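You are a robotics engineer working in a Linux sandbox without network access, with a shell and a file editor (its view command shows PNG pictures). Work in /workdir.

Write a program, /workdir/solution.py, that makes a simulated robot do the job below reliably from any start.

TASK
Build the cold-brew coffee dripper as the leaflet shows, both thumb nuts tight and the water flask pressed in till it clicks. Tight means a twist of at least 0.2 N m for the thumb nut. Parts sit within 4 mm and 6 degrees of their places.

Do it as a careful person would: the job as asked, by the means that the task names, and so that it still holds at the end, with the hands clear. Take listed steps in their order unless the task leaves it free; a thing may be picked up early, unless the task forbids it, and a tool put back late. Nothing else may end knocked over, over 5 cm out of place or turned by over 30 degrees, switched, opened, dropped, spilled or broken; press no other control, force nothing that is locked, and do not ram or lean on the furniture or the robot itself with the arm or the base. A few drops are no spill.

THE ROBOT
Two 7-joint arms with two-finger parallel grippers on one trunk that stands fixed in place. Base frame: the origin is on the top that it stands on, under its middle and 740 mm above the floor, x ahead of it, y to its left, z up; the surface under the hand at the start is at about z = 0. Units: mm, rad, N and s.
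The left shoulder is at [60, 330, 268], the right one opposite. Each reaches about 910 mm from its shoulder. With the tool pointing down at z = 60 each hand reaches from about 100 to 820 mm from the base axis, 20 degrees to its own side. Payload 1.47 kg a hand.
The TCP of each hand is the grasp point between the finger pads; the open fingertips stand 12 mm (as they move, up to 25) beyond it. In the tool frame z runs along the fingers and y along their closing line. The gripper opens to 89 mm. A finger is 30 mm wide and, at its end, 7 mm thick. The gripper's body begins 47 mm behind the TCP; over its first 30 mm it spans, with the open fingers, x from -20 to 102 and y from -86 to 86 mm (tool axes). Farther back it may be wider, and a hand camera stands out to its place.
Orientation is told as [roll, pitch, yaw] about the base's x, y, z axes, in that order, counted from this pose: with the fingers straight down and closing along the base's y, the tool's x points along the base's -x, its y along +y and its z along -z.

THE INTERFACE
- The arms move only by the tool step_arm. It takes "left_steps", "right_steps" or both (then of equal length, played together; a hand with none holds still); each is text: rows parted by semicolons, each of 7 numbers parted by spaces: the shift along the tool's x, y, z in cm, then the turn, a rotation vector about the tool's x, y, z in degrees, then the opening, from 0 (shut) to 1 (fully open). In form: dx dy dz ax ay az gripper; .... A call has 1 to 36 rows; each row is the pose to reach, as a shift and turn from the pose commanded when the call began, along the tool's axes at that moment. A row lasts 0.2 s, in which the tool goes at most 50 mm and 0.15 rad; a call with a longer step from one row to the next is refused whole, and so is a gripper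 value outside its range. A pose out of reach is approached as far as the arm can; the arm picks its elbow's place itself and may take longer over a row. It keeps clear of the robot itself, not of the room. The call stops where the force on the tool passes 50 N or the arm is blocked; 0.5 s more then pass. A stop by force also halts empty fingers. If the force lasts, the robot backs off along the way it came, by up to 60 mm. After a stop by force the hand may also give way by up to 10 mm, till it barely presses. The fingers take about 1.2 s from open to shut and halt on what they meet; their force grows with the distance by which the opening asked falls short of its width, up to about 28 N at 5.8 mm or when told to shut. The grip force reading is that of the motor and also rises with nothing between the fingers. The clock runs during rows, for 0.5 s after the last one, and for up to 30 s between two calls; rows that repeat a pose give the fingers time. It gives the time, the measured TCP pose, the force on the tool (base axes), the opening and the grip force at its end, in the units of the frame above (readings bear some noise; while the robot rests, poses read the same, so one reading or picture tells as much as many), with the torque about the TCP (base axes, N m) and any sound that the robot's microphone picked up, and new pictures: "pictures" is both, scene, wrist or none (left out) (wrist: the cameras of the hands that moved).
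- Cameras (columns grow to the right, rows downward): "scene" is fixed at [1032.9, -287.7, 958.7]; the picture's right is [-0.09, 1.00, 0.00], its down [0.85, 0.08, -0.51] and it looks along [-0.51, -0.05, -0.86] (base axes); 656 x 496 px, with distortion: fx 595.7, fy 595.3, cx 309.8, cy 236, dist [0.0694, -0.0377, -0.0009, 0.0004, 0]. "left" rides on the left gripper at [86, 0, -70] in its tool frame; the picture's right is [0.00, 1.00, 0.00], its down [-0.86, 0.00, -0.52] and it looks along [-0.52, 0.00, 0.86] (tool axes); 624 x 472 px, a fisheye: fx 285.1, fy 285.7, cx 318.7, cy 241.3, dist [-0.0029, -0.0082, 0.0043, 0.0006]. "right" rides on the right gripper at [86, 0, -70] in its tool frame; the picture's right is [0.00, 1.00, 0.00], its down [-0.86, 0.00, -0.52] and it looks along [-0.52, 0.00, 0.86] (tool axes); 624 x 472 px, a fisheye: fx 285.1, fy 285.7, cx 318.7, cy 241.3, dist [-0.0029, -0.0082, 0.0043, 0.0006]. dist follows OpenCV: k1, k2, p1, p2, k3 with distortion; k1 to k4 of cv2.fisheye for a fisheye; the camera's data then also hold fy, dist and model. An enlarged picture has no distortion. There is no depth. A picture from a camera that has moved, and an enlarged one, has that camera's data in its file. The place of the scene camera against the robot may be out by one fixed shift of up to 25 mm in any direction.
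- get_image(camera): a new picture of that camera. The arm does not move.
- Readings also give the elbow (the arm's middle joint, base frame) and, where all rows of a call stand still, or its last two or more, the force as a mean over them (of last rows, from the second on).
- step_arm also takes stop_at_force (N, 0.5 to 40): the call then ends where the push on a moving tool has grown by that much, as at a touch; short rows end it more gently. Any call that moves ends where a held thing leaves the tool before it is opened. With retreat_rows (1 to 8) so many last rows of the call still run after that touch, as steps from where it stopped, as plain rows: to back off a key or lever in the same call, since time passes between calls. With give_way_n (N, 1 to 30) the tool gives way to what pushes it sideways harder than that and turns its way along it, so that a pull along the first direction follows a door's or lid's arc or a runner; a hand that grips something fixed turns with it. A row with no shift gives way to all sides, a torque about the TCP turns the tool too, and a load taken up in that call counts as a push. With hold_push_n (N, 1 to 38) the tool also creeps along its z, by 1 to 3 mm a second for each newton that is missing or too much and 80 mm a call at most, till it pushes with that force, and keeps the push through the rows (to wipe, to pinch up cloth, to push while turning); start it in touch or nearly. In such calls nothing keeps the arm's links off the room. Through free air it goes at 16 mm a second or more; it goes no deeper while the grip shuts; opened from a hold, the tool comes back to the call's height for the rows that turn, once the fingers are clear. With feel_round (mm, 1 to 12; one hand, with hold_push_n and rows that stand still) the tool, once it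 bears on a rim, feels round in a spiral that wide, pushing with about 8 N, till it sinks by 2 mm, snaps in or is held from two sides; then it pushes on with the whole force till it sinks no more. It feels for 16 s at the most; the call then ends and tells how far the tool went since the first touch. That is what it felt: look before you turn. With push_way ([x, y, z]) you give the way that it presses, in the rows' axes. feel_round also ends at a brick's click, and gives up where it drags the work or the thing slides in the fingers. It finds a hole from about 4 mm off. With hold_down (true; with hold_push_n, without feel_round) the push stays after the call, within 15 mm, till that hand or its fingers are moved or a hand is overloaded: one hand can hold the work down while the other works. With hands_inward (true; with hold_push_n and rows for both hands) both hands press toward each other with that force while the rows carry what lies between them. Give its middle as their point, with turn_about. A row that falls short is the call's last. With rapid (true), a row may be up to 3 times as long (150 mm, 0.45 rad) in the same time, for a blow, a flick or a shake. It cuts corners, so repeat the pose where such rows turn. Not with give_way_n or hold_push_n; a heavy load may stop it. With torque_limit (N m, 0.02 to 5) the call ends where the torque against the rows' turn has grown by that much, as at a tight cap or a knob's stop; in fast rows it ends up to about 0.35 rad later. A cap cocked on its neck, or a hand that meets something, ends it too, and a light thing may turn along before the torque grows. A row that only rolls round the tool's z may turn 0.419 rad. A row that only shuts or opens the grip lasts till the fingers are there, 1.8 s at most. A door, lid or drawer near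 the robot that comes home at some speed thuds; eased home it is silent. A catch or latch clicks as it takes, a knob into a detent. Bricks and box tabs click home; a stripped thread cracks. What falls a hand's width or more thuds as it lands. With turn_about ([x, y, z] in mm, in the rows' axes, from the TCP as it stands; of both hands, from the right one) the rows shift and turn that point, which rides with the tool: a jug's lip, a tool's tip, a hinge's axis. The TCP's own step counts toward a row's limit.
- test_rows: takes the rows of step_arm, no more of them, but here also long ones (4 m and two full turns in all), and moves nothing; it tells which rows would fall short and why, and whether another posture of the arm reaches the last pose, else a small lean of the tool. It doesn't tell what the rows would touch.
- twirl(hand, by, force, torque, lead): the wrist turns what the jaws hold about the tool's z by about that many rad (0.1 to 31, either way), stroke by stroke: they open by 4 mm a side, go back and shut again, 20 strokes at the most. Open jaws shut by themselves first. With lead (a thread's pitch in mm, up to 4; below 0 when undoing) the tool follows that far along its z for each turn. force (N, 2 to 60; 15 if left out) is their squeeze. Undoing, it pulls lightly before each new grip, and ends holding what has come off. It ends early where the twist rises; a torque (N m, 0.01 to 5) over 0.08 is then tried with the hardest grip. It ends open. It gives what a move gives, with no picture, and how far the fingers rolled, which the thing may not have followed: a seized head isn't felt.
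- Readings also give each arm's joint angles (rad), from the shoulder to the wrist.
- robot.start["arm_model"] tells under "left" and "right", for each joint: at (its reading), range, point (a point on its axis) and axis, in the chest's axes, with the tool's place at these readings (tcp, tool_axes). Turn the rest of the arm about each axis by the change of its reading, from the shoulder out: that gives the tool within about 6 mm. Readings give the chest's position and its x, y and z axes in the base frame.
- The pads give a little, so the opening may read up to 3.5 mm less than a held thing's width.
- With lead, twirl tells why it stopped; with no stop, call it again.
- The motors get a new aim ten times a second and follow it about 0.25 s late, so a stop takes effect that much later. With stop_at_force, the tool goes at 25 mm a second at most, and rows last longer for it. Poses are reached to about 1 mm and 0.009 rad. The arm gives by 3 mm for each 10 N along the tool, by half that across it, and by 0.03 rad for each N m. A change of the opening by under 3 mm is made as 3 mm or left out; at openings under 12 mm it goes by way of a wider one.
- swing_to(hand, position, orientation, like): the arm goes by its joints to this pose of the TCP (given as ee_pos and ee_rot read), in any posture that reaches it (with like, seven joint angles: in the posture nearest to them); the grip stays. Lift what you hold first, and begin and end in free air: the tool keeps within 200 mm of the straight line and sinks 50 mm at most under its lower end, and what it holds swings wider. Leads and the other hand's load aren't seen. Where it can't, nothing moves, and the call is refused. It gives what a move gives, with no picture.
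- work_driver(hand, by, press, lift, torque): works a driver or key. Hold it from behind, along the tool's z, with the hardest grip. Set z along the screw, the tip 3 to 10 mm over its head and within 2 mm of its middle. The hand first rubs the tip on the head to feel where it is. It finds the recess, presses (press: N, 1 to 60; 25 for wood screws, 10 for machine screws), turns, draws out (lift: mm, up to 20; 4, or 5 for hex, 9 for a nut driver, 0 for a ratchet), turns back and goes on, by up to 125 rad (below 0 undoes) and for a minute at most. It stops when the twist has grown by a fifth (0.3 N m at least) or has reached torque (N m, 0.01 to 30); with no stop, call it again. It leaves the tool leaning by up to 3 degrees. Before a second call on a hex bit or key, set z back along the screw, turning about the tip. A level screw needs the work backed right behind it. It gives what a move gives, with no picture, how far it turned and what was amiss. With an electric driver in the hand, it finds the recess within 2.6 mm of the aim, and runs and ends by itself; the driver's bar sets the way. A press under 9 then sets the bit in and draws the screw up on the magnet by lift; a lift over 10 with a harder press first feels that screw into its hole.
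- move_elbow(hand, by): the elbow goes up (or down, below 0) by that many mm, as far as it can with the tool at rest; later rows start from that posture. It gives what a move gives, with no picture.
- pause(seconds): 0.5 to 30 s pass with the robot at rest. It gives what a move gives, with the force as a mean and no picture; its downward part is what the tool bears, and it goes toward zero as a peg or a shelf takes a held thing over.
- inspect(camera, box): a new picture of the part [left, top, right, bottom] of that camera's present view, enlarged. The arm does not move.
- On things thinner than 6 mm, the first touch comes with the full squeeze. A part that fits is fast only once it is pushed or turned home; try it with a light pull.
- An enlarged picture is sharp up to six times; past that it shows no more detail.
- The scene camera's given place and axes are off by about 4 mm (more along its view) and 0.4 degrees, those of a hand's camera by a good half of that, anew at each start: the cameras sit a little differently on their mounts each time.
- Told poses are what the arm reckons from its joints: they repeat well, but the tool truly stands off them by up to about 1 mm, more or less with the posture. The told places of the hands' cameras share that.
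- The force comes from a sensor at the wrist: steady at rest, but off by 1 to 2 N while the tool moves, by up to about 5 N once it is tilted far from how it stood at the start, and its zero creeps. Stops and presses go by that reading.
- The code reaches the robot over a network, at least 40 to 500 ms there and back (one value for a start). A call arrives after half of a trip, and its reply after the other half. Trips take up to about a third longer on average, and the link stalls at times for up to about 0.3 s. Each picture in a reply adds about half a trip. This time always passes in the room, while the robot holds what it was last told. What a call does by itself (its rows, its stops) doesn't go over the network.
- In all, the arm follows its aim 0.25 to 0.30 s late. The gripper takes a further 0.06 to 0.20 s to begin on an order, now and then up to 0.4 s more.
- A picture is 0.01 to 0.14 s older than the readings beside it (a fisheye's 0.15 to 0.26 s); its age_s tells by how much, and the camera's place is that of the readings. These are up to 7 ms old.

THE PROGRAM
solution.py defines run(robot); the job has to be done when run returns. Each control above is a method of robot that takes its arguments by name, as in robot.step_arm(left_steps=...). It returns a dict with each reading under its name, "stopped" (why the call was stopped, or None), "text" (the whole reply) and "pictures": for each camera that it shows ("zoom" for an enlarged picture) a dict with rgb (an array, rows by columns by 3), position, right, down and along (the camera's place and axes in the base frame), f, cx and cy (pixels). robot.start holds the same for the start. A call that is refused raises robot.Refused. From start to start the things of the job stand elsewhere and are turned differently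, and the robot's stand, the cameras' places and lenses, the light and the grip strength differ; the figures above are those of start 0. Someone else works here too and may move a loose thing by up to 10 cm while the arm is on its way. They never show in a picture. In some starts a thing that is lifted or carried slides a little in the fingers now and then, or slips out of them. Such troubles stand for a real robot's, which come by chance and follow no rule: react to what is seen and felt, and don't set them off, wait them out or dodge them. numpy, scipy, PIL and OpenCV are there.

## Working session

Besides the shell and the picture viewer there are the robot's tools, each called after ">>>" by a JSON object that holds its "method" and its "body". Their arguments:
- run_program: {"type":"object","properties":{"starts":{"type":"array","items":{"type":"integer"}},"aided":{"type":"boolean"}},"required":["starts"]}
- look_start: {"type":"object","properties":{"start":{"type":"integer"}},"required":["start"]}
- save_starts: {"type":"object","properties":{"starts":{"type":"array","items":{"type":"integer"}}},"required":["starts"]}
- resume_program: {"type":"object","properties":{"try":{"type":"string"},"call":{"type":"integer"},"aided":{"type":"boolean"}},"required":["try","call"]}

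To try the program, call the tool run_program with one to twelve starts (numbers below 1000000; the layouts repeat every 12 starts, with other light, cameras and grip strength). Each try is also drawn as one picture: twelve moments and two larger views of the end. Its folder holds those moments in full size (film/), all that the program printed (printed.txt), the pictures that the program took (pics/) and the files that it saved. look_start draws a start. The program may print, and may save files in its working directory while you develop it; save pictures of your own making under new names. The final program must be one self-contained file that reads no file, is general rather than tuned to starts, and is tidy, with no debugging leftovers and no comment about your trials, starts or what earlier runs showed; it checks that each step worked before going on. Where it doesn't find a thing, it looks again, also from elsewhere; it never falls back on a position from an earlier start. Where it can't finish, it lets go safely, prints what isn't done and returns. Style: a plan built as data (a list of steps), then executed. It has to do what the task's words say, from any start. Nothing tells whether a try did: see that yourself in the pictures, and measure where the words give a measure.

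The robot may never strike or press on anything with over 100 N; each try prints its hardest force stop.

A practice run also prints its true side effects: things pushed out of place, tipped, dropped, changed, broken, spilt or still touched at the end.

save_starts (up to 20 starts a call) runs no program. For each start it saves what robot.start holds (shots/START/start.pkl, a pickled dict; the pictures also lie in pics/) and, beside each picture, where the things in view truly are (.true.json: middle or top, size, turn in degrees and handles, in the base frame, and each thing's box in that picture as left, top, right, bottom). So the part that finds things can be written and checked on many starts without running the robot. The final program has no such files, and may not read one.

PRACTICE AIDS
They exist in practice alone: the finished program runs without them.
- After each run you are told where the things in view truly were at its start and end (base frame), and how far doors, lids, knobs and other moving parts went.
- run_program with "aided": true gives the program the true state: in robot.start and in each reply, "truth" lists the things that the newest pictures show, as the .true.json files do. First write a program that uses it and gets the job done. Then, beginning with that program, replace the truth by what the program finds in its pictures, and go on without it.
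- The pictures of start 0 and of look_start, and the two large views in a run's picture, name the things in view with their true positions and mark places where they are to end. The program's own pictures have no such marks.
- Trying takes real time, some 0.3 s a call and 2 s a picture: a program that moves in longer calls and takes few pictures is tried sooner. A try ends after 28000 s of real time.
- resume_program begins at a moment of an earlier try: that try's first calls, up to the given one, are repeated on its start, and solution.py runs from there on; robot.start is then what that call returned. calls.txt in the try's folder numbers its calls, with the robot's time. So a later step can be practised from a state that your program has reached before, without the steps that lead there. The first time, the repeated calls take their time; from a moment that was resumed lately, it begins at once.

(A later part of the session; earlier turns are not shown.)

```bash
cd /workdir && cat src/40_arm.py src/50_planning.py
```

```text
# ---------------------------------------------------------------- the arms and hands as models

SIDES = ("right", "left")
OTHER = {"right": "left", "left": "right"}
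PARKED = {"right": (130, -600, 400), "left": (250, 520, 400)}
SHOULDER = {"left": np.array([60.0, 330, 268]), "right": np.array([60.0, -330, 268])}
JOINT_SIGN = {"left": np.array([-1.0, 1, -1, 1, -1, 1, -1]), "right": np.ones(7)}
JOINT_LOW = np.array([-3.054, -2.024, -3.054, -0.052, -3.054, -1.658, -3.054])
JOINT_HIGH = np.array([3.054, 2.059, 3.054, 3.159, 3.054, 3.106, 3.054])
JOINT_LEVERS = np.array([500.0, 500, 300, 400, 200, 250, 110])     # mm that the hand goes for each rad
RAISE = np.array([0, -1.0, 0, 0, 0, -0.4, 0])                       # turns of the joints that raise the hand
GAZE = np.radians(18)                                               # lean of the tool from a line of sight
UPPER_ARM, FOREARM, WRIST = np.array([52.5, 0, 293]), np.array([-77.5, 0, 342.5]), np.array([-76, 0, 246.9])
POINTING_DOWN = np.diag([-1.0, 1, -1])
FULL_GAP = 88.9
PAD_LENGTH, PAD_HALF_WIDTH = 42.0, 15.0


def links(side, joints):
    """Axes of the seven links, and the places of the elbow, the wrist and the TCP."""
    joints = np.asarray(joints) * JOINT_SIGN[side]
    axes = [spin(2, joints[..., 0])]
    for k in range(1, 7):
        axes.append(axes[-1] @ spin(2 - k % 2, joints[..., k]))
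    elbow = SHOULDER[side] + axes[2] @ UPPER_ARM
    wrist = elbow + axes[3] @ FOREARM
    return axes, elbow, wrist, wrist + axes[5] @ WRIST


def tool_pose(side, joints):
    axes, _, _, tcp = links(side, joints)
    pose = np.zeros(tcp.shape[:-1] + (4, 4))
    pose[..., :3, :3], pose[..., :3, 3], pose[..., 3, 3] = axes[6] * [-1, -1, 1], tcp, 1
    return pose


def joint_room(joints):
    return np.minimum(joints - JOINT_LOW, JOINT_HIGH - joints)


def postures(side, pose):
    """Joint angles that reach a tool pose, in closed form for each angle of the last joint."""
    q7 = np.linspace(-2.9, 2.9, 84)
    wrist_axes = pose[:3, :3] @ spin(2, -q7 - np.pi)
    line = pose[:3, 3] - wrist_axes @ WRIST - SHOULDER[side]
    reach = np.linalg.norm(line, axis=1)
    upper, fore = np.linalg.norm(UPPER_ARM), np.linalg.norm(FOREARM)
    found = []
    with np.errstate(invalid="ignore"):
        q4 = (np.arccos((reach ** 2 - upper ** 2 - fore ** 2) / (2 * upper * fore))
              + angle_between(UPPER_ARM, FOREARM))
        in_forearm = unit(spin(1, -q4) @ UPPER_ARM + FOREARM)
        in_wrist = np.einsum("nji,nj->ni", wrist_axes, unit(line))
        for bend in (1, -1):
            q6 = wrap(bend * np.arccos(in_forearm[:, 2] / np.hypot(in_wrist[:, 0], in_wrist[:, 2]))
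                      - np.arctan2(in_wrist[:, 0], in_wrist[:, 2]))
            unbent = np.einsum("nij,nj->ni", spin(1, q6), in_wrist)
            q5 = wrap(np.arctan2(0, in_forearm[:, 0]) - np.arctan2(unbent[:, 1], unbent[:, 0]))
            m = wrist_axes @ spin(1, -q6) @ spin(2, -q5) @ spin(1, -q4)
            for s in (1, -1):
                found.append(np.stack([np.arctan2(s * m[:, 1, 2], s * m[:, 0, 2]), s * np.arccos(m[:, 2, 2]),
                                       np.arctan2(s * m[:, 2, 1], -s * m[:, 2, 0]), q4, q5, q6, q7], 1))
    found = np.concatenate(found) * JOINT_SIGN[side]
    return found[np.all(joint_room(found) > 0.1, 1)]


def strain(side, joints):
    """How awkward a posture is: a low elbow, twisted links, joints near their ends, a straight elbow or wrist."""
    elbow = links(side, joints)[1]
    return ((np.maximum(0, 520 - elbow[..., 2]) / 110) ** 2 + 0.25 * joints[..., 2] ** 2
            + 0.25 * joints[..., 4] ** 2 + 8 * np.sum(np.maximum(0, 0.45 - joint_room(joints)) ** 2, -1)
            + 8 * np.maximum(0, 0.85 - joints[..., 3]) ** 2 + 5 * np.maximum(0, 0.4 - np.abs(joints[..., 5])) ** 2)


def follow(side, joints, poses):
    """The joint angles with which an arm follows tool poses, or None where it can't."""
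    path = []
    for pose in poses:
        before = joints
        for _ in range(8):
            axes, elbow, wrist, tcp = links(side, joints)
            miss = np.concatenate([(pose[:3, 3] - tcp) / 300, turn_vector(pose[:3, :3] @ (axes[6] * [-1, -1, 1]).T)])
            if np.linalg.norm(miss) < 1e-3:
                break
            hinges = np.array([axes[k][:, 2 - k % 2] for k in range(7)]) * JOINT_SIGN[side][:, None]
            levers = tcp - np.array([SHOULDER[side]] * 3 + [elbow, wrist, wrist, tcp])
            jacobian = np.hstack([np.cross(hinges, levers) / 300, hinges])
            joints = joints + jacobian @ np.linalg.solve(jacobian.T @ jacobian + 1e-4 * np.eye(6), miss)
        else:
            return None
        if joint_room(joints).min() < 0.05 or np.abs(joints - before).max() > 0.5:
            return None
        path.append(joints)


def straight(start, end, spacing=15.0):
    """Tool poses along the straight way from start to end, without the first."""
    distance, angle = apart(start, end)
    count = max(1, int(np.ceil(max(distance / spacing, angle / 0.12))))
    return [blend(start, end, (k + 1) / count) for k in range(count)]


def arm_balls(side, joints):
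    """Middles of balls that fill an arm, from the shoulder to the flange; their radii are BALL_RADII."""
    axes, elbow, wrist, tcp = links(side, joints)
    shoulder = SHOULDER[side]
    balls = [shoulder + axes[1] @ np.array(p, float) for p in ((0, 80, 0), (0, 80, 55), (0, 80, 110), (0, 20, 130))]
    balls += [shoulder + axes[2] @ np.array(p, float) for p in ((0, 0, 190), (25, 0, 245), (52, 0, 293))]
    balls += [elbow + axes[3] @ np.array([-77.5 * min(1, z / 80), 0, z]) for z in np.linspace(45, 342.5, 7)]
    balls += [(wrist + tcp) / 2 - axes[6][..., 2] * 115] + [tcp - axes[6][..., 2] * z for z in (245, 205, 170)]
    return np.stack(balls, -2)


BALL_RADII = np.array([47.0] * 4 + [45] * 3 + [44] * 7 + [42] * 4)
BALL_BULGES = np.array([10.0] * 4 + [30, 55, 60] + [60, 55, 35, 30, 40, 50, 50] + [15, 8, 5, 8])
FOREARM_BALLS, WRIST_BALLS = 7, 12
HAND_BALLS = np.array([[0, 22, -115], [0, -22, -115], [0, 50, -60], [0, -50, -60], [0, 0, -20], [92, 0, -82],
                       [-40, 0, -98]], float)
HAND_BALL_RADII = np.array([36.0, 36, 28, 28, 30, 26, 24])


def fingertip(gap):
    """How far the fingertips stand beyond the TCP; they swing on links of 55 mm."""
    return np.sqrt(55 ** 2 - ((gap - 18) / 2) ** 2) - 30


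class Hand:
    """The gripper at one opening, in the tool frame."""

    def __init__(self, gap):
        half, tip = gap / 2, fingertip(gap)
        knee_y = np.interp(gap, [0, 27, 58, 89], [52, 64, 74, 86])
        knee_z = np.interp(gap, [0, 27, 58, 89], [-38, -45, -53, -62])
        root = tip - PAD_LENGTH

        def pair(*pieces):
            return [Taper(*[(z, -x, x, *sorted((s * y0, s * y1))) for z, x, y0, y1 in piece])
                    for piece in pieces for s in (1, -1)]

        fingers = pair([(tip, 15, half, half + 7), (tip - 11, 15, half, half + 7)],
                       [(tip - 11, 15.5, half, half + 13), (root, 15.5, half, half + 13)])
        linkage = pair([(root, 14, half + 3, half + 16), (-72, 14, 14, 26)],
                       [(root + 3, 9, half + 8, half + 18), (knee_z, 9, knee_y - 24, knee_y)],
                       [(knee_z, 7, knee_y - 24, knee_y + 2), (-88, 7, 40, max(52, knee_y - 18))])
        housing = Taper((-46, -23, 23, -52, 52), (-150, -38, 38, -46, 46))
        extras = [Taper((-78, -58, -25, -18, 18), (-117, -58, -25, -18, 18)),
                  Taper((-62, 75, 104, -18, 18), (-100, 80, 112, -18, 18)),
                  Taper((-85, 72, 90, -8, 8), (-125, 30, 48, -8, 8))]
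        self.shape = Shape(*fingers, *linkage, housing)
        self.fine = Shape(*fingers).skin(5.2)
        self.coarse = Shape(*linkage, housing, *extras).skin(13)
        self.points = np.vstack([self.fine, self.coarse])
        self.radii = np.concatenate([np.zeros(len(self.fine)), np.full(len(self.coarse), 4.0)])


@functools.cache
def hand_at(gap):
    return Hand(gap)


def hand(gap):
    return hand_at(round(min(max(gap, 0), FULL_GAP)))


# ---------------------------------------------------------------- planning of motions

ROOMY = 20.0        # clearance (mm) at which a hand may swing
SNUG = 1.5          # least clearance of a hand on a straight way
PAD_SPOTS = [(0, 0), (6, 0), (-6, 0), (11.5, 0), (-11.5, 0), (0, 6), (0, 13), (0, 21)]     # aside, and from the tip
ROBOT = [Body(MAST, frame()), *(Body(STAND, frame(SHOULDER[side] * [1, 1, 0])) for side in SIDES)]


def hand_gaps(poses, gap, bodies, stride=1):
    """Clearance of the hand at each tool pose; a stride makes it rough and quick."""
    model = hand(gap)
    return np.min(gaps(carried(poses, model.points[::stride]), bodies) - model.radii[::stride], -1)


def load_gaps(poses, kind, grip, bodies):
    """Clearance of a held part at each tool pose."""
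    return gaps(carried(np.asarray(poses) @ grip, kind.shape.skin(9)), bodies).min(-1)


def ball_gaps(middles, radii, others, other_radii):
    squares = (np.sum(middles ** 2, -1)[..., :, None] + np.sum(others ** 2, -1)[..., None, :]
               - 2 * middles @ others.swapaxes(-1, -2))
    return np.min(np.sqrt(np.abs(squares)) - radii[:, None] - other_radii, (-1, -2))


def whole_arm(side, joints):
    """Middles and radii of balls that fill an arm with its hand."""
    balls = np.concatenate([arm_balls(side, joints), carried(tool_pose(side, joints), HAND_BALLS)], -2)
    return balls, np.concatenate([BALL_RADII, HAND_BALL_RADII])


@dataclass
class Visit:
    """How a hand comes to a part at rest and leaves it: empty along its own axis, laden upwards."""
    side: str
    pose: np.ndarray            # the tool at the part
    grip: np.ndarray            # the part in the tool frame
    opening: float
    backs: np.ndarray           # the tool along the empty way
    lifts: np.ndarray           # the tool along the laden way
    back_joints: np.ndarray
    lift_joints: np.ndarray
    cost: float


@dataclass
class Seat:
    """Where a part is to rest, and how far above that it enters what guides it."""
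    pose: np.ndarray
    entry: float = 0.0
    cost: float = 0.0


@functools.cache
def grips(kind):
    """Ways to hold a part, as (cost, whether the tool is on its axis, the tool in its frame), the best first."""
    low, high, width = kind.grip
    heights, step = np.arange(low + 0.25, high, 0.5), (high - low) ** 1.3 / 22
    found = []
    for lean in np.radians(kind.leans):
        axes, options = spin(1, lean) @ POINTING_DOWN, []
        for (aside, depth), height in itertools.product(PAD_SPOTS, np.arange(low - 6, high + 6, step)):
            tool = frame(Z * height - axes @ [aside, 0, fingertip(width) - depth], axes)
            x, _, z = to_local(tool, heights[:, None] * Z).T - np.array([[0], [0], [fingertip(width)]])
            pressed = (np.abs(x) < PAD_HALF_WIDTH - 2.5) & (z < -0.5) & (z > 2 - PAD_LENGTH)
            length, axial = pressed.sum() * 0.5, lean == aside == 0
            if length >= 3 + (high - low) / 6 and (axial or kind.folds != 2):
                options.append((1.8 * max(0, 1 - length / min(27, high - low - 2)) + 0.04 * abs(x[pressed].mean())
                                + 0.03 * max(0, 5 + z[pressed].mean()) + 0.004 * (high - heights[pressed].mean())
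                                - 0.003 * z[pressed].mean() + 0.5 * np.arcsin(np.sin(lean)) ** 2 + 0.6 * (lean > 0),
                                axial, tool))
        kept = []
        for option in sorted(options, key=lambda option: option[0]):
            tool = option[2] if kind.folds != 2 else frame(axes=spin(2, 0.5)) @ option[2]
            if (all(np.linalg.norm(option[2] - other[2]) > 0.9 * step for other in kept)
                    and kind.shape.distance(to_world(tool, hand(width).coarse)).min() > 7):
                kept.append(option)
        found += kept
    return sorted(found, key=lambda grip: grip[0])


def turns_about_axis(kind, free):
    """Turns of a hand about a part's axis; free says whether the pads may take another spot of the part."""
    if kind.folds == 2 and free:
        angles = np.radians([side + skew for side in (0, 180) for skew in (0, -20, 20, -30, 30, -38, 38)])
    else:
        angles = np.linspace(0, 2 * np.pi, kind.folds or 24, endpoint=False)
    return np.array([frame(axes=spin(2, angle)) for angle in angles])


class Planner:
    """Finds ways for the arms among the bodies of the room."""

    def __init__(self, bodies, arms):
        self.bodies, self.arms = bodies, arms
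        self.random = np.random.default_rng(0)
        self.remembered = {}
        self.barred = []                        # (side, tool pose) that is not to be tried again
        self.shunned = [Body(FENCE, frame())]   # room in which something may stand

    def things(self, *ignored):
        held = [arm.held for arm in self.arms.values()]
        return [body for body in self.bodies + ROBOT if body not in ignored and body not in held]

    def obstacles(self, *ignored):
        return self.things(*ignored) + self.shunned

    @contextlib.contextmanager
    def shunning(self, kind, pose):
        self.shunned.append(Body(kind, pose))
        try:
            yield
        finally:
            self.shunned.pop()

    def arm_gaps(self, side, joints, parked=True):
        """Clearance of an arm's links from the room, from the other arm (parked or as it is) and from itself."""
        balls, radii = whole_arm(side, joints)
        idle = self.arms[OTHER[side]]
        things = [body for body in self.obstacles() if body not in ROBOT]
        count = len(BALL_RADII)
        return np.min([
            np.min(gaps(balls[..., :count, :], things, 135) - BALL_RADII - BALL_BULGES, -1),
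            np.min(gaps(balls[..., FOREARM_BALLS:count, :], ROBOT, 75) - BALL_RADII[FOREARM_BALLS:], -1) - 8,
            ball_gaps(balls, radii, *whole_arm(idle.side, idle.rest if parked else idle.joints)) - 45,
            ball_gaps(balls[..., WRIST_BALLS:, :], radii[WRIST_BALLS:],
                      balls[..., :FOREARM_BALLS, :], radii[:FOREARM_BALLS]) - 8,
            ball_gaps(balls[..., count:, :], radii[count:],
                      balls[..., FOREARM_BALLS:WRIST_BALLS, :], radii[FOREARM_BALLS:WRIST_BALLS])], 0)

    def efforts(self, side, pose):
        """The postures that reach a pose, and what each costs."""
        options = postures(side, pose)
        costs = 0.4 * strain(side, options) + np.abs(options - self.arms[side].joints) @ JOINT_LEVERS / 3500
        return options[costs < 4.5], costs[costs < 4.5]

    def least_efforts(self, side, poses):
        """About the least that reaching each pose costs."""
        least = []
        for pose, key in zip(poses, np.round(poses * [9, 9, 9, 0.04]).astype(int)):
            key = side, key.tobytes(), self.arms[side].joints.tobytes()
            if key not in self.remembered:
                self.remembered[key] = self.efforts(side, pose)[1].min(initial=99) if pose[2, 2] < 0.3 else 99
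            least.append(self.remembered[key])
        return np.array(least)

    def good_postures(self, side, pose, count=3):
        """A few unlike postures that reach a pose with the links clear, as (cost, joints)."""
        options, costs = self.efforts(side, pose)
        if not len(options) or any(side == other and np.all(np.array(apart(pose, barred)) < (25, 0.2))
                                   for other, barred in self.barred):
            return []
        room = self.arm_gaps(side, options)
        costs = np.where(room > 0, costs + 0.02 * np.maximum(0, 25 - room), np.inf)
        chosen = []
        while len(chosen) < count and np.isfinite(costs.min()):
            best = np.argmin(costs)
            chosen.append((costs[best], options[best]))
            costs[np.abs(options - options[best]).max(1) < 0.5] = np.inf
        return chosen

    def visit(self, side, body, seat, tool, budget):
        """The visit of a hand, at tool in the part's frame, to a part in its seat; None if there is none in budget."""
        kind, pose, grip = body.kind, seat.pose @ tool, inverse(tool)
        width, others = kind.grip[2], self.obstacles(body)
        shut = hand_gaps(pose, width, others)
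        if shut < SNUG:
            return None
        openings = np.minimum(width + np.array([26, 16, 9, 5]), FULL_GAP)
        room = np.array([hand_gaps(pose, opening, others) for opening in openings])
        costs = tightness(np.minimum(room, shut)) + [0, 0.1, 0.4, 1.2]
        opening, cost = openings[np.argmin(costs)], costs.min() + seat.cost
        options = self.good_postures(side, pose) if cost < budget else []
        if not options or cost + options[0][0] > budget:
            return None

        backs = np.array([shifted(pose, -pose[:3, 2] * way) for way in np.arange(10, 181, 10)])
        room = hand_gaps(backs, opening, others)
        own = hand_gaps(backs, opening, [Body(kind, seat.pose)])
        backs = way_out(backs, np.minimum(room, own + 1), np.minimum(room, own), 5)
        if backs is None:
            return None
        for slant in (0, 1):
            rises = np.arange(10, seat.entry + 141, 10)
            lifts = np.array([shifted(pose, Z * rise - slant * max(0, rise - seat.entry - 20) * pose[:3, 2])
                              for rise in rises])
            room, load = hand_gaps(lifts, width, others), load_gaps(lifts, kind, grip, others)
            guided = rises < seat.entry + 8
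            lifts = way_out(lifts, np.where(guided, room, np.minimum(room, load + 2)), np.minimum(room, load),
                            int(seat.entry + 45) // 10)
            if lifts is None:
                continue
            for effort, joints in options:
                ways = [follow(side, joints, [*way[2::3], way[-1]]) for way in (backs, lifts)]
                if cost + effort < budget and all(way is not None and self.arm_gaps(side, way).min() > 0
                                                  and joint_room(way).min() > 0.12 for way in ways):
                    return Visit(side, pose, grip, opening, backs, lifts, ways[0][-1], ways[1][-1],
                                 cost + effort + 0.3 * slant)
        return None

    def prospects(self, side, body, seats, tools, budget):
        """The pairs of a seat and a pose of the tool on a part that may be within budget, as (least cost, pair)."""
        pairs = list(itertools.product(seats, tools))
        poses = (np.array([seat.pose for seat in seats])[:, None] @ tools).reshape(-1, 4, 4)
        least = self.least_efforts(side, poses) + np.repeat([seat.cost for seat in seats], len(tools))
        cheap = np.flatnonzero(least < budget)
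        if len(cheap):
            least[cheap] += tightness(hand_gaps(poses[cheap], body.kind.grip[2], self.obstacles(body), 7))
        return [(least[k], pairs[k]) for k in np.argsort(least) if least[k] < budget]

    def best_visit(self, side, body, prospects, budget):
        best = None
        for least, (seat, tool) in prospects:
            visit = self.visit(side, body, seat, tool, budget) if least < budget else None
            if visit:
                best, budget = visit, visit.cost - 0.15
        return best

    def placing(self, side, body, seats, grip, budget=9.0):
        """The best way to set a part down that is held with this grip."""
        tools = turns_about_axis(body.kind, False) @ inverse(grip)
        return self.best_visit(side, body, self.prospects(side, body, seats, tools, budget), budget)

    def transfer(self, body, seats, axial=False, entry=0.0, budget=8.0):
        """The best way to take a part up, out of a guide as deep as entry, so that it can be set in one of the seats."""
        best = None
        for (cost, on_axis, tool), side in itertools.product(grips(body.kind), SIDES):
            tools, spent = turns_about_axis(body.kind, True) @ tool, cost + self.arms[side].reluctance
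            for choice in tools[:, None] if body.kind.folds == 2 else [tools]:
                if (axial and not on_axis) or spent > budget - 0.4:
                    continue
                picks = self.prospects(side, body, [Seat(body.pose, entry)], choice, budget - spent)
                places = picks and self.prospects(side, body, seats, turns_about_axis(body.kind, False) @ choice[0],
                                                  budget - spent - picks[0][0])
                place = places and self.best_visit(side, body, places, budget - spent - picks[0][0])
                pick = place and self.best_visit(side, body, picks, budget - spent - place.cost)
                if pick:
                    best, budget = pick, spent + pick.cost + place.cost - 0.2
        return best

    def resting_places(self, body, lying):
        """Seats on free spots of the board: for a part that stands as it will in the dripper, or for one that lies."""
        board = next(other for other in self.bodies if other.kind is BOARD)
        spots = to_world(board.pose, list(itertools.product(range(-300, 301, 20), range(-110, 111, 20), [BOARD_TOP])))
        standing = [other for other in self.obstacles(body) if other.kind not in (BOARD, TABLE)]
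        room = np.min([gaps(spots + Z * z, standing, 110) for z in (5, 60, 130)], 0)
        merits = room - np.abs(np.linalg.norm(spots - SHOULDER["right"] * [1, 1, 0], axis=1) - 450) / 8
        seats = []
        for _ in range(3):
            spot = spots[np.argmax(merits)]
            merits[np.linalg.norm(spots - spot, axis=1) < 120] = -np.inf
            for yaw in np.arange(0, 2 * np.pi, np.pi / 2 if lying or body.kind.folds else 7):
                axes = spin(2, yaw) @ spin(1, np.pi / 2 * lying)
                lowest = ((body.shape.corners - body.shape.middle) @ axes[2]).min()
                seats.append(Seat(frame(spot - axes @ body.shape.middle + (2 * lying - lowest) * Z, axes)))
        return seats

    def swing_gaps(self, arm, joints):
        """Clearance of an arm, its hand and its load in each posture."""
        poses, others = tool_pose(arm.side, joints), self.obstacles()
        model = hand(arm.gap)
        room = gaps(carried(poses, model.points[::3]), others).min(-1) - 4
        if arm.held:
            room = np.minimum(room, load_gaps(poses, arm.held.kind, arm.grip, others))
        return np.minimum(room, self.arm_gaps(arm.side, joints, False) + ROOMY - 2)

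    def retreat(self, arm):
        """The tool poses along the roomiest straight way on which a hand gets room to swing."""
        others, back, ways = self.obstacles(), -arm.pose[:3, 2], []
        for direction in (Z, unit(Z + back), back):
            poses = np.array([shifted(arm.pose, direction * way) for way in np.arange(0, 201, 10)])
            room = hand_gaps(poses, arm.gap, others)
            if arm.held:
                room = np.minimum(room, load_gaps(poses, arm.held.kind, arm.grip, others))
            room = np.minimum(room, ROOMY)
            while len(poses) > 1 and follow(arm.side, arm.joints, poses) is None:
                poses, room = poses[:-2], room[:-2]
            count = np.argmax(room) + 1
            ways.append((10 * room.max() + 5 * np.minimum(room[:count], 0).sum() + np.sum(room[:count] - ROOMY) / 20,
                         poses[1:count]))
        return max(ways, key=lambda way: way[0])[1]

    def can_swing(self, arm, start, end):
        """Whether the way is clear when all joints turn evenly from start to end."""
        path = np.linspace(start, end, int(np.abs(end - start) @ JOINT_LEVERS / 22) + 3)
        places = tool_pose(arm.side, path)[:, :3, 3]
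        if (np.linalg.norm(places - np.linspace(places[0], places[-1], len(path)), axis=1).max() > 170
                or places[:, 2].min() < places[[0, -1], 2].min() - 35):
            return False
        room = self.swing_gaps(arm, path)
        eased = 2.5 * np.arange(len(path))
        return np.all(room > np.min([room[0] + eased - 3, room[-1] + eased[::-1] - 3, 0 * eased + ROOMY - 3], 0))

    def route(self, arm, goal, refused=()):
        """Postures through which the arm can swing to the goal, or None."""
        nodes = [arm.joints, goal]
        blocked = set()
        for spread in (0, 0.25, 0.5, 0.8):
            shares = np.tile([0, 1, 0.5], 12 if spread else 3)[:, None]
            extra = arm.joints + shares * (goal - arm.joints) + self.random.normal(0, spread, (len(shares), 7))
            extra += np.repeat(np.resize([0.18, 0.4, 0.7], len(shares) // 3), 3)[:, None] * RAISE
            extra = extra[(joint_room(extra).min(1) > 0.2) & (strain(arm.side, extra) < 9)]
            if len(extra):
                nodes += list(extra[self.swing_gaps(arm, extra) > ROOMY])
            lengths = np.abs(np.array(nodes)[:, None] - nodes) @ JOINT_LEVERS + 150
            for a, b in refused:
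                lengths[np.ix_(*(np.abs(np.array(nodes) - q).max(1) < 0.1 for q in (a, b)))] = np.inf
            free = set()
            for _ in range(40):
                for pair in blocked:
                    lengths[pair] = np.inf
                before = csgraph.dijkstra(lengths, indices=0, return_predecessors=True)[1]
                if before[1] < 0:
                    break
                path = [1]
                while path[0]:
                    path.insert(0, before[path[0]])
                for pair in zip(path, path[1:]):
                    if pair not in free and not self.can_swing(arm, nodes[pair[0]], nodes[pair[1]]):
                        blocked.add(pair)
                        break
                    free.add(pair)
                else:
                    return [nodes[k] for k in path[1:]]
        return None

    def vantage(self, arm, point, distance, rise, bearing, ignored=()):
        """The posture from which the hand's camera sees a point as nearly as it can from the wished direction."""
        options = []
        for farther, steeper, aside, roll in itertools.product((0, 50, 110), (0, 0.25, -0.25),
                                                               np.radians(range(-180, 180, 30)), (0, -0.8, 0.8)):
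            toward = heading(bearing + aside, min(rise + steeper, 1.5))
            options.append((farther / 110 + 2.5 * angle_between(toward, heading(bearing, rise)) + 0.5 * abs(roll),
                            point + (distance + farther) * toward,
                            spin(2, bearing + aside + np.pi) @ spin(1, min(rise + steeper, 1.5) - np.pi / 2)
                            @ spin(2, roll) @ spin(1, GAZE) @ POINTING_DOWN))
        best, budget = None, np.inf
        for cost, eye, axes in sorted(options, key=lambda option: option[0]):
            if cost > budget:
                break
            pose = frame(eye - axes @ arm.mount[:3, 3], axes)
            if (hand_gaps(pose, arm.gap, self.obstacles()) < ROOMY + 3
                    or gaps(np.linspace(eye, point, 40)[:-3], self.things(*ignored)).min() < 0):
                continue
            for effort, joints in self.good_postures(arm.side, pose, 1):
                if cost + effort < budget:
                    best, budget = joints, cost + effort
        return best


def tightness(room):
    return np.where(room < SNUG, np.inf, 0.02 * np.maximum(0, 15 - room) + 0.25 * np.maximum(0, 4.5 - room))


def way_out(poses, passing, ending, least):
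    """The first poses of a straight way: at least so many, none too tight, and up to one that has room to swing."""
    blocked = np.flatnonzero(passing < SNUG)
    ending = np.minimum(ending, ROOMY)[:blocked[0] if len(blocked) else None]
    if len(ending) <= least or ending[least:].max() < 9:
        return None
    return poses[:least + np.argmax(ending[least:]) + 1]
```

```bash
cd /workdir && cat src/60_rig.py src/70_scout.py
```

```text
# ---------------------------------------------------------------- the robot


class Setback(Exception):
    """Something did not go as planned."""


class NoWay(Setback):
    """An arm can't get to where it should."""


class Arm:
    """The readings of one arm, and what its hand holds."""

    def __init__(self, side, start):
        self.side, self.reluctance = side, 0.9 * SIDES.index(side)
        self.held = self.grip = None        # a body, and its pose in the tool frame
        self.calibrated = False
        self.note(start)
        self.opening = self.gap
        options = postures(side, frame(PARKED[side], spin(2, np.pi / 2) @ POINTING_DOWN))
        self.rest = options[np.argmin(strain(side, options))]
        self.mount = inverse(self.pose) @ told_pose(start["pictures"][side])

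    def note(self, reply):
        position, angles, self.joints, self.gap, self.force, self.torque = (
            np.array(reply[f"{self.side}_{name}"], float)[()]
            for name in ("ee_pos", "ee_rot", "joint angles", "finger_gap", "contact_force", "torque"))
        self.pose = frame(position, Rotation.from_euler("xyz", angles).as_matrix() @ POINTING_DOWN)
        if self.held:
            self.held.pose = self.pose @ self.grip

    def hold(self, body, pose):
        self.held, self.grip, body.pose = body, inverse(self.pose) @ pose, pose

    def rows(self, poses):
        lines = []
        for pose in poses:
            change = inverse(self.pose) @ pose
            row = [*change[:3, 3] / 10, *np.degrees(turn_vector(change[:3, :3])), min(1, self.opening / FULL_GAP)]
            lines.append(" ".join(f"{value:.4f}" for value in row))
        return {f"{self.side}_steps": "; ".join(lines)}


class Rig:
    """The robot's controls and cameras."""

    def __init__(self, robot, bodies):
        self.robot, self.lenses = robot, robot.start["pictures"]
        self.arms = {side: Arm(side, robot.start) for side in SIDES}
        self.planner = Planner(bodies, self.arms)
        self.corrections = {camera: np.eye(4) for camera in self.lenses}
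        self.greys = dict.fromkeys(self.lenses, USUAL_GREY)
        self.settled, self.sounds = True, ""

    def call(self, control, **arguments):
        reply = getattr(self.robot, control)(**arguments)
        for arm in self.arms.values():
            arm.note(reply)
        self.settled = control == "pause"
        self.sounds += " ".join(line for line in reply["text"].splitlines() if line.startswith("heard"))
        LOG.call(control, arguments, reply)  #DEV
        return reply

    def settle(self):
        if not self.settled:
            self.call("pause", seconds=0.5)

    def step(self, arm, poses, **options):
        """Takes the tool through poses; gives the last reply."""
        for first in range(0, len(poses), 36):
            reply = self.call("step_arm", **arm.rows(poses[first:first + 36]), **options)
            if reply["stopped"]:
                break
        return reply

    def glide(self, arm, pose, pace=20.0, **options):
        """Moves the tool straight to a pose, by pace mm a row; raises a setback if it doesn't get there."""
        reply = self.step(arm, straight(arm.pose, pose, pace), **options)
        if reply["stopped"] or apart(arm.pose, pose)[0] > 6:
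            raise Setback(f"the {arm.side} hand was held up ({reply['stopped']})")

    def open(self, arm, gap):
        arm.opening = gap
        self.step(arm, [arm.pose])

    def withdraw(self, arm):
        """Takes a hand straight out from among things."""
        poses = self.planner.retreat(arm)
        if len(poses):
            self.step(arm, poses, stop_at_force=20)

    def swing(self, arm, goal):
        """Takes an arm to a posture, round what is in the way; the other arm is parked first."""
        if goal is not arm.rest:
            self.park(self.arms[OTHER[arm.side]])
        refused = []
        while len(refused) < 6:
            route = self.planner.route(arm, goal, refused)
            for joints in route or ():
                pose = tool_pose(arm.side, joints)
                angles = Rotation.from_matrix(pose[:3, :3] @ POINTING_DOWN).as_euler("xyz")
                try:
                    reply = self.call("swing_to", hand=arm.side, position=pose[:3, 3].tolist(),
                                      orientation=angles.tolist(), like=joints.tolist())
                except self.robot.Refused:
                    LOG.say("REFUSED", traceback.format_exc().splitlines()[-1], arm.joints, joints)  #DEV
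                    refused.append((arm.joints, joints))
                    break
                if reply["stopped"]:
                    raise Setback(f"the {arm.side} arm was stopped ({reply['stopped']})")
            else:
                if route:
                    return
                break
        LOG.say("NOWAY", repr(arm.joints), repr(goal))  #DEV
        self.planner.barred.append((arm.side, tool_pose(arm.side, goal)))
        raise NoWay(f"the {arm.side} arm finds no way")

    def park(self, arm):
        if apart(arm.pose, tool_pose(arm.side, arm.rest))[0] > 10:
            self.swing(arm, arm.rest)

    def view(self, camera, picture):
        blinds = [(body.shape, body.pose, 3.0) for body in ROBOT]
        for arm in self.arms.values():
            if arm.side == camera:
                blinds.append((hand(arm.gap).shape, arm.pose, 1.2))
            else:
                blinds.append((Shape(Balls(*whole_arm(arm.side, arm.joints))), np.eye(4), 15.0))
        pose = told_pose(picture)
        if camera in self.arms:
            pose[:3, 3] = to_world(self.arms[camera].pose, self.arms[camera].mount[:3, 3])
        v = View(picture, pose @ self.corrections[camera], blinds, self.greys[camera]); v.cam = camera; v.arms = {s: (a.pose, a.joints, a.gap) for s, a in self.arms.items()}; LOG.n += picture is not self.lenses[camera]; return v  #DEV
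        return View(picture, pose @ self.corrections[camera], blinds, self.greys[camera])

    def picture(self, camera):
        self.settle()
        return self.view(camera, self.robot.get_image(camera=camera)["pictures"][camera])

    def prospect(self, camera):
        """A view without a new picture, to tell where things would show in one."""
        lens = self.lenses[camera]
        view = self.view(camera, lens)
        if camera in self.arms:
            view.camera = self.arms[camera].pose @ self.arms[camera].mount @ self.corrections[camera]
        return view

    def close_up(self, camera, points):
        """A picture that is enlarged to show some points."""
        self.settle()
        view = self.prospect(camera)
        pixels = view.project(points)
        pixels = pixels[view.contains(pixels, 0)]
        if not len(pixels):
            return self.picture(camera)
        size = np.array(view.rgb.shape[1::-1])
        half = np.minimum(np.maximum(np.ptp(pixels, axis=0) / 2 + 6, 40), (size - 2) / 2)
        if half.max() > 215:
            return self.picture(camera)
        middle = np.clip((pixels.min(0) + pixels.max(0)) / 2, half, size - 1 - half)
        box = np.concatenate([middle - half, middle + half]).round().astype(int).tolist()
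        return self.view(camera, self.robot.inspect(camera=camera, box=box)["pictures"]["zoom"])


# ---------------------------------------------------------------- looking

SURE = 0.45     # share of a part's edges that agree where it truly is
LIKELY = 0.8    # merit of a match that is worth a closer look
PLAYS = (1.2, 3, 7)


def with_axis_across(grip, kind):
    """A grip as flat pads leave it: the part's axis midway between them, a flat side on each."""
    middle = Z * np.mean(kind.grip[:2])
    axes = turn_onto(grip[:3, 2], unit(grip[:3, 2] * [1, 0, 1])) @ grip[:3, :3]
    if kind.folds == 4:
        axes = axes @ spin(2, -wrap(4 * np.arctan2(axes[1, 0], axes[1, 1])) / 4)
    return frame(to_world(grip, middle) * [1, 0, 1] - axes @ middle, axes)


def grip_belief(arm, play):
    """Where a held part may be, if it can have slid by play (mm)."""
    kind, closing = arm.held.kind, unit(arm.grip[1, :3] * [1, 1, 0])
    pivot = frame(Z * np.mean(kind.grip[:2]), np.array([np.cross(closing, Z), closing, Z]).T)
    return Belief(arm.held.pose, (play, 0.5, play), (0.012, play / 30, play / 30 if kind.folds == 2 else 0.012), pivot)


def loose_belief(body, play):
    return Belief(body.pose, play, play / 30, frame(body.shape.middle))


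def flat_belief(pose, play):
    return Belief(pose, (play, play, 1), (0.003, 0.003, play / 150))


def around(body, margin):
    """Points that enclose a body with a margin."""
    skin = body.shape.skin(body.shape.reach / 8)
    return to_world(body.pose, skin + margin * unit(skin - body.shape.middle))


class Scout:
    """Keeps track of things that are near where they are thought to be."""

    def __init__(self, rig):
        self.rig, self.planner, self.bodies = rig, rig.planner, rig.planner.bodies

    def one(self, kind):
        return next(body for body in self.bodies if body.kind is kind)

    def dripper(self):
        return [body for body in self.bodies if body.home is not None]

    def blinds(self, *ignored):
        return as_blinds([body for body in self.bodies if body not in ignored and body.kind not in (TABLE, BOARD)])

    def aim(self, arm, point, distance, rise, bearing, ignored=()):
        """Aims an empty hand's camera at a point, from a direction in degrees; tells whether it could."""
        if arm.gap < FULL_GAP - 10:
            self.rig.withdraw(arm)
            self.rig.open(arm, FULL_GAP)
        joints = self.planner.vantage(arm, point, distance, np.radians(rise), np.radians(bearing), ignored)
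        if joints is None:
            return False
        try:
            self.rig.swing(arm, joints)
        except NoWay:
            return False
        return True

    def calibrate(self, arm, play):
        """Finds how a hand's camera truly sits, from views of the plinth, which may be off by play (mm)."""
        plinth, views = self.one(PLINTH), []
        for rise, bearing in ((80, 180), (55, 225), (55, 135), (55, 45), (55, -45)):
            if self.aim(arm, plinth.middle, 290, rise, bearing, self.dripper()):
                views.append(self.rig.close_up(arm.side, around(plinth, play)))
        belief, correction = flat_belief(plinth.pose, play), Belief(np.eye(4), 3, 0.007)
        agreement = fit([(plinth.shape, belief)], views, self.blinds(plinth), (2 * play, 7, 5, 3, 2, 1.2, 0.8, 0.6),
                        [0.3] * len(views), correction)
        LOG.keep([(plinth.shape, belief)], play); LOG.fit(views, agreement); LOG.say("cal", correction.departure, belief.pose[:3, 3])  #DEV
        if agreement < SURE:
            raise Setback("the plinth isn't where it seemed")
        self.rig.corrections[arm.side] = self.rig.corrections[arm.side] @ correction.pose
        self.move_dripper(belief.pose)
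        arm.calibrated = True

    def move_dripper(self, pose):
        for part in self.dripper():
            part.pose = pose @ part.home

    def track(self, view, body, plays=PLAYS):
        """Measures a part that isn't held; tells whether it was seen."""
        agreement, (pose,) = best_fit(lambda play: [(body.shape, loose_belief(body, play))], [view],
                                      self.blinds(body), plays)
        if agreement > SURE:
            body.pose = pose
        return agreement > SURE

    def track_held(self, view, arm):
        """Measures how a part lies in the hand; tells whether it was seen."""
        body = arm.held
        agreement, (pose,) = best_fit(lambda play: [(body.shape, grip_belief(arm, play))], [view],
                                      self.blinds(body), PLAYS)
        if agreement > SURE:
            arm.hold(body, pose)
        return agreement > SURE

    def track_dripper(self, views, near):
        """Measures the dripper near a point: it may sway as a whole, and each part in its play."""
        parts = self.dripper()

        def items(play):
            motion = Belief(np.eye(4), play, play / 250, frame(near))
            return [(part.shape, Belief(part.pose, *part.kind.play, rides_on=motion)) for part in parts]

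        agreement, poses = best_fit(items, views, self.blinds(*parts), PLAYS)
        if agreement > SURE:
            for part, pose in zip(parts, poses):
                part.pose = pose
        return agreement > SURE

    def gauge(self, arm, gate):
        """Measures a held part, and the dripper near the gate that it is to enter, in one picture."""
        view = self.rig.close_up(arm.side, np.vstack([around(arm.held, 10), gate + 35 * np.vstack([X, Y, Z, -X, -Y, -Z])]))
        return self.track_held(view, arm), self.track_dripper([view], gate)


class Searcher(Scout):
    """Finds things whose place isn't known."""

    def lookout(self, point, distance, rise, bearing, ignored=()):
        """Aims the camera of whichever empty hand can at a point; gives that arm, or None."""
        for arm in self.rig.arms.values():
            if not arm.held and self.planner.vantage(arm, point, distance, np.radians(rise), np.radians(bearing),
                                                     ignored) is not None:
                self.prepare(arm)
                if self.aim(arm, point, distance, rise, bearing, ignored):
                    return arm
        return None

    def prepare(self, arm):
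        if not arm.calibrated:
            self.calibrate(arm, 2)
            self.tune(arm.side, [self.rig.picture(arm.side)])

    def tune(self, camera, views):
        """Takes the tone of the board as a camera's grey."""
        points = to_world(self.one(BOARD).pose, list(itertools.product(range(-360, 361, 15), range(-160, 161, 15), [BOARD_TOP])))
        self.rig.greys[camera] = np.median(np.vstack([view.sample(tones(view, 0.8), view.project(points[view.shows(points)]))
                                                      for view in views]), 0)
        for view in views:
            view.grey = self.rig.greys[camera]

    def overview(self):
        """Finds the board, the leaflet and the plinth from high above."""
        for control in (self.rig.withdraw, self.rig.park):
            for side in SIDES[::-1]:
                control(self.rig.arms[side])
        arm, scene, fresh = self.rig.arms["right"], self.rig.picture("scene"), []
        for reach, bearings in ((420, (-45, 5, 55)), (620, (65, 25, -15))):
            fresh += [self.rig.picture(arm.side) for bearing in bearings
                      if self.aim(arm, SHOULDER[arm.side] * [1, 1, 0] + reach * heading(np.radians(bearing)),
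                                  520, 75, bearing + 180)]
            views = [scene, *fresh]
            LOG.views("over", views)  #DEV
            poll = Poll(views, frame((400, 0, 0)), (600, 950), [], 12, np.arange(BOARD_TOP, 300, 36))
            finds = {kind: poll.sheet(kind, *face) for kind, face in SHEETS.items()}
            LOG.say("sheets", *[(kind.name, round(merit, 2), pose[:3, 3], round(np.degrees(np.arctan2(pose[1, 0], pose[0, 0])))) for kind, (merit, pose) in finds.items()])  #DEV
            self.bodies[1:] = [Body(kind, pose) for kind, (merit, pose) in finds.items() if merit > 0.4]
            if len(self.bodies) == 3 and fresh:
                self.tune(arm.side, fresh)
                poll = Poll(fresh, self.one(BOARD).pose, (480, 280), [], heights=(25, 45))
                merit, pose = max([(0, None), *(recognise(PLINTH, fresh, spot, self.bodies)
                                                for spot in poll.spots(PLINTH, self.bodies, 3))], key=lambda find: find[0])
                LOG.say("plinth", merit, pose)  #DEV
                if merit > LIKELY:
                    self.bodies.append(Body(PLINTH, pose, np.eye(4)))
                    return
        raise Setback("the board, the plinth and the leaflet weren't all found")

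    def tour(self, stations):
        """Wide views of (point, rise, bearing) stations."""
        arms = (self.lookout(point, 320, rise, bearing, self.bodies) for point, rise, bearing in stations)
        return [self.rig.picture(arm.side) for arm in arms if arm]

    def rounds(self):
        """Stations from which the whole board shows, and others that show it and the table round it differently."""
        board = self.one(BOARD).pose
        yaw = np.degrees(np.arctan2(board[1, 0], board[0, 0]))
        return [[(to_world(board, (u, v, 20)), rise, yaw + bearing) for v, rise, bearing in sides for u in spots[::way]]
                for spots, way, sides in (((-280, -90, 100, 290), 1, ((-70, 80, 90), (70, 55, -90), (0, 55, 90))),
                                          ((-330, -110, 110, 330), 1, ((-170, 60, 0), (170, 60, 180), (0, 45, 45))))]

    def settle_board(self, views):
        """Puts the board and the leaflet right, and adds the board's fixtures."""
        for body in (self.one(BOARD), self.one(LEAFLET)):
            belief = flat_belief(body.pose, 15)
            agreement = fit([(body.shape, belief)], views, self.blinds(body), (30, 20, 12, 8, 5, 3))
            LOG.say(body.kind.name, agreement, belief.pose[:3, 3], np.degrees(np.arctan2(belief.pose[1, 0], belief.pose[0, 0])))  #DEV
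            body.pose = belief.pose
        pose = self.one(BOARD).pose
        pose = self.one(BOARD).pose = frame(pose[:3, 3] * [1, 1, 0], spin(2, np.arctan2(pose[1, 0], pose[0, 0])))
        self.bodies.append(Body(FIXTURES, max(
            (pose, pose @ frame(axes=spin(2, np.pi))),
            key=lambda pose: fit([(FIXTURES.shape, flat_belief(pose, 1))], views, self.blinds(), (3, 2, 1.5)))))

    def examine(self, body):
        """Looks closely at a loose part from unlike sides; tells whether it is there, and puts its pose right."""
        middle, views = body.middle, []
        facing = np.degrees(np.arctan2(*(SHOULDER["right"] - middle)[1::-1]))
        for rise, bearing in ((50, 55), (50, -55), (50, 180), (85, 0)):
            arm = self.lookout(middle, 170 + body.shape.reach, rise, facing + bearing, [body])
            if arm:
                views.append(self.rig.close_up(arm.side, around(body, 18)))
                if angle_between(views[0].eye - middle, views[-1].eye - middle) > 0.6:
                    break
        poses = [body.pose, recognise(body.kind, views, middle, [b for b in self.bodies if b is not body])[1]]
        finds = [best_fit(lambda play: [(body.shape, loose_belief(Body(body.kind, pose), play))], views,
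                          self.blinds(body), (3,)) for pose in poses if pose is not None]
        agreement, (pose,) = max(finds, key=lambda find: find[0])
        if agreement > SURE:
            body.pose = pose
        return agreement > SURE

    def confirm(self, kind, poses):
        """Adds a part at the first of the poses where a close look shows one; tells whether it did."""
        for pose in poses:
            self.bodies.append(Body(kind, pose))
            if self.examine(self.bodies[-1]):
                return True
            self.bodies.pop()
        return False

    def gather(self, kinds, views):
        """Adds the parts of these kinds that show in the views; gives the kinds that don't."""
        LOG.views("tour", views)  #DEV
        poll = Poll(views, self.one(BOARD).pose, (560, 380), [self.one(LEAFLET)])
        missing = []
        for kind in kinds:
            finds = []
            for spot in poll.spots(kind, self.bodies, 5):
                finds.append(recognise(kind, views, spot, self.bodies))
                if finds[-1][0] > 1.35:
                    break
            finds.sort(key=lambda find: -find[0])
            LOG.say("gather", kind.name, *[(round(m, 2), Body(kind, p).middle.round()) for m, p in finds if p is not None])  #DEV
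            if not self.confirm(kind, [pose for merit, pose in finds[:3] if merit > LIKELY]):
                missing.append(kind)
        return missing

    def search(self, kinds, rounds):
        """Tours round after round till parts of all these kinds are found."""
        views = []
        for stations in rounds:
            if kinds:
                views += self.tour(stations)
                if not any(body.kind is FIXTURES for body in self.bodies):
                    self.settle_board(views)
                kinds = self.gather(kinds, views)
        if kinds:
            raise Setback("can't find the " + ", the ".join(kind.name for kind in kinds))

    def survey(self, kinds):
        """Finds all that stands on the table."""
        self.bodies[:] = [Body(TABLE, frame())]
        with self.planner.shunning(HAZE, frame()):
            self.overview()
        with self.planner.shunning(CROWD, self.one(BOARD).pose):
            self.calibrate(self.rig.arms["right"], 6)
            self.search(kinds, self.rounds())

    def seek(self, body):
        """Finds a part again that may have moved; it is left out of the bodies while it is lost."""
        with self.planner.shunning(CROWD, self.one(BOARD).pose):
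            for arm in self.rig.arms.values():
                self.rig.withdraw(arm)
            if body in self.bodies:
                if self.examine(body):
                    return
                self.bodies.remove(body)
            near = body.middle * [1, 1, 0] + 20 * Z
            self.search([body.kind], [[(near, 55, bearing) for bearing in (0, 90, 180, 270)], *self.rounds()])
```

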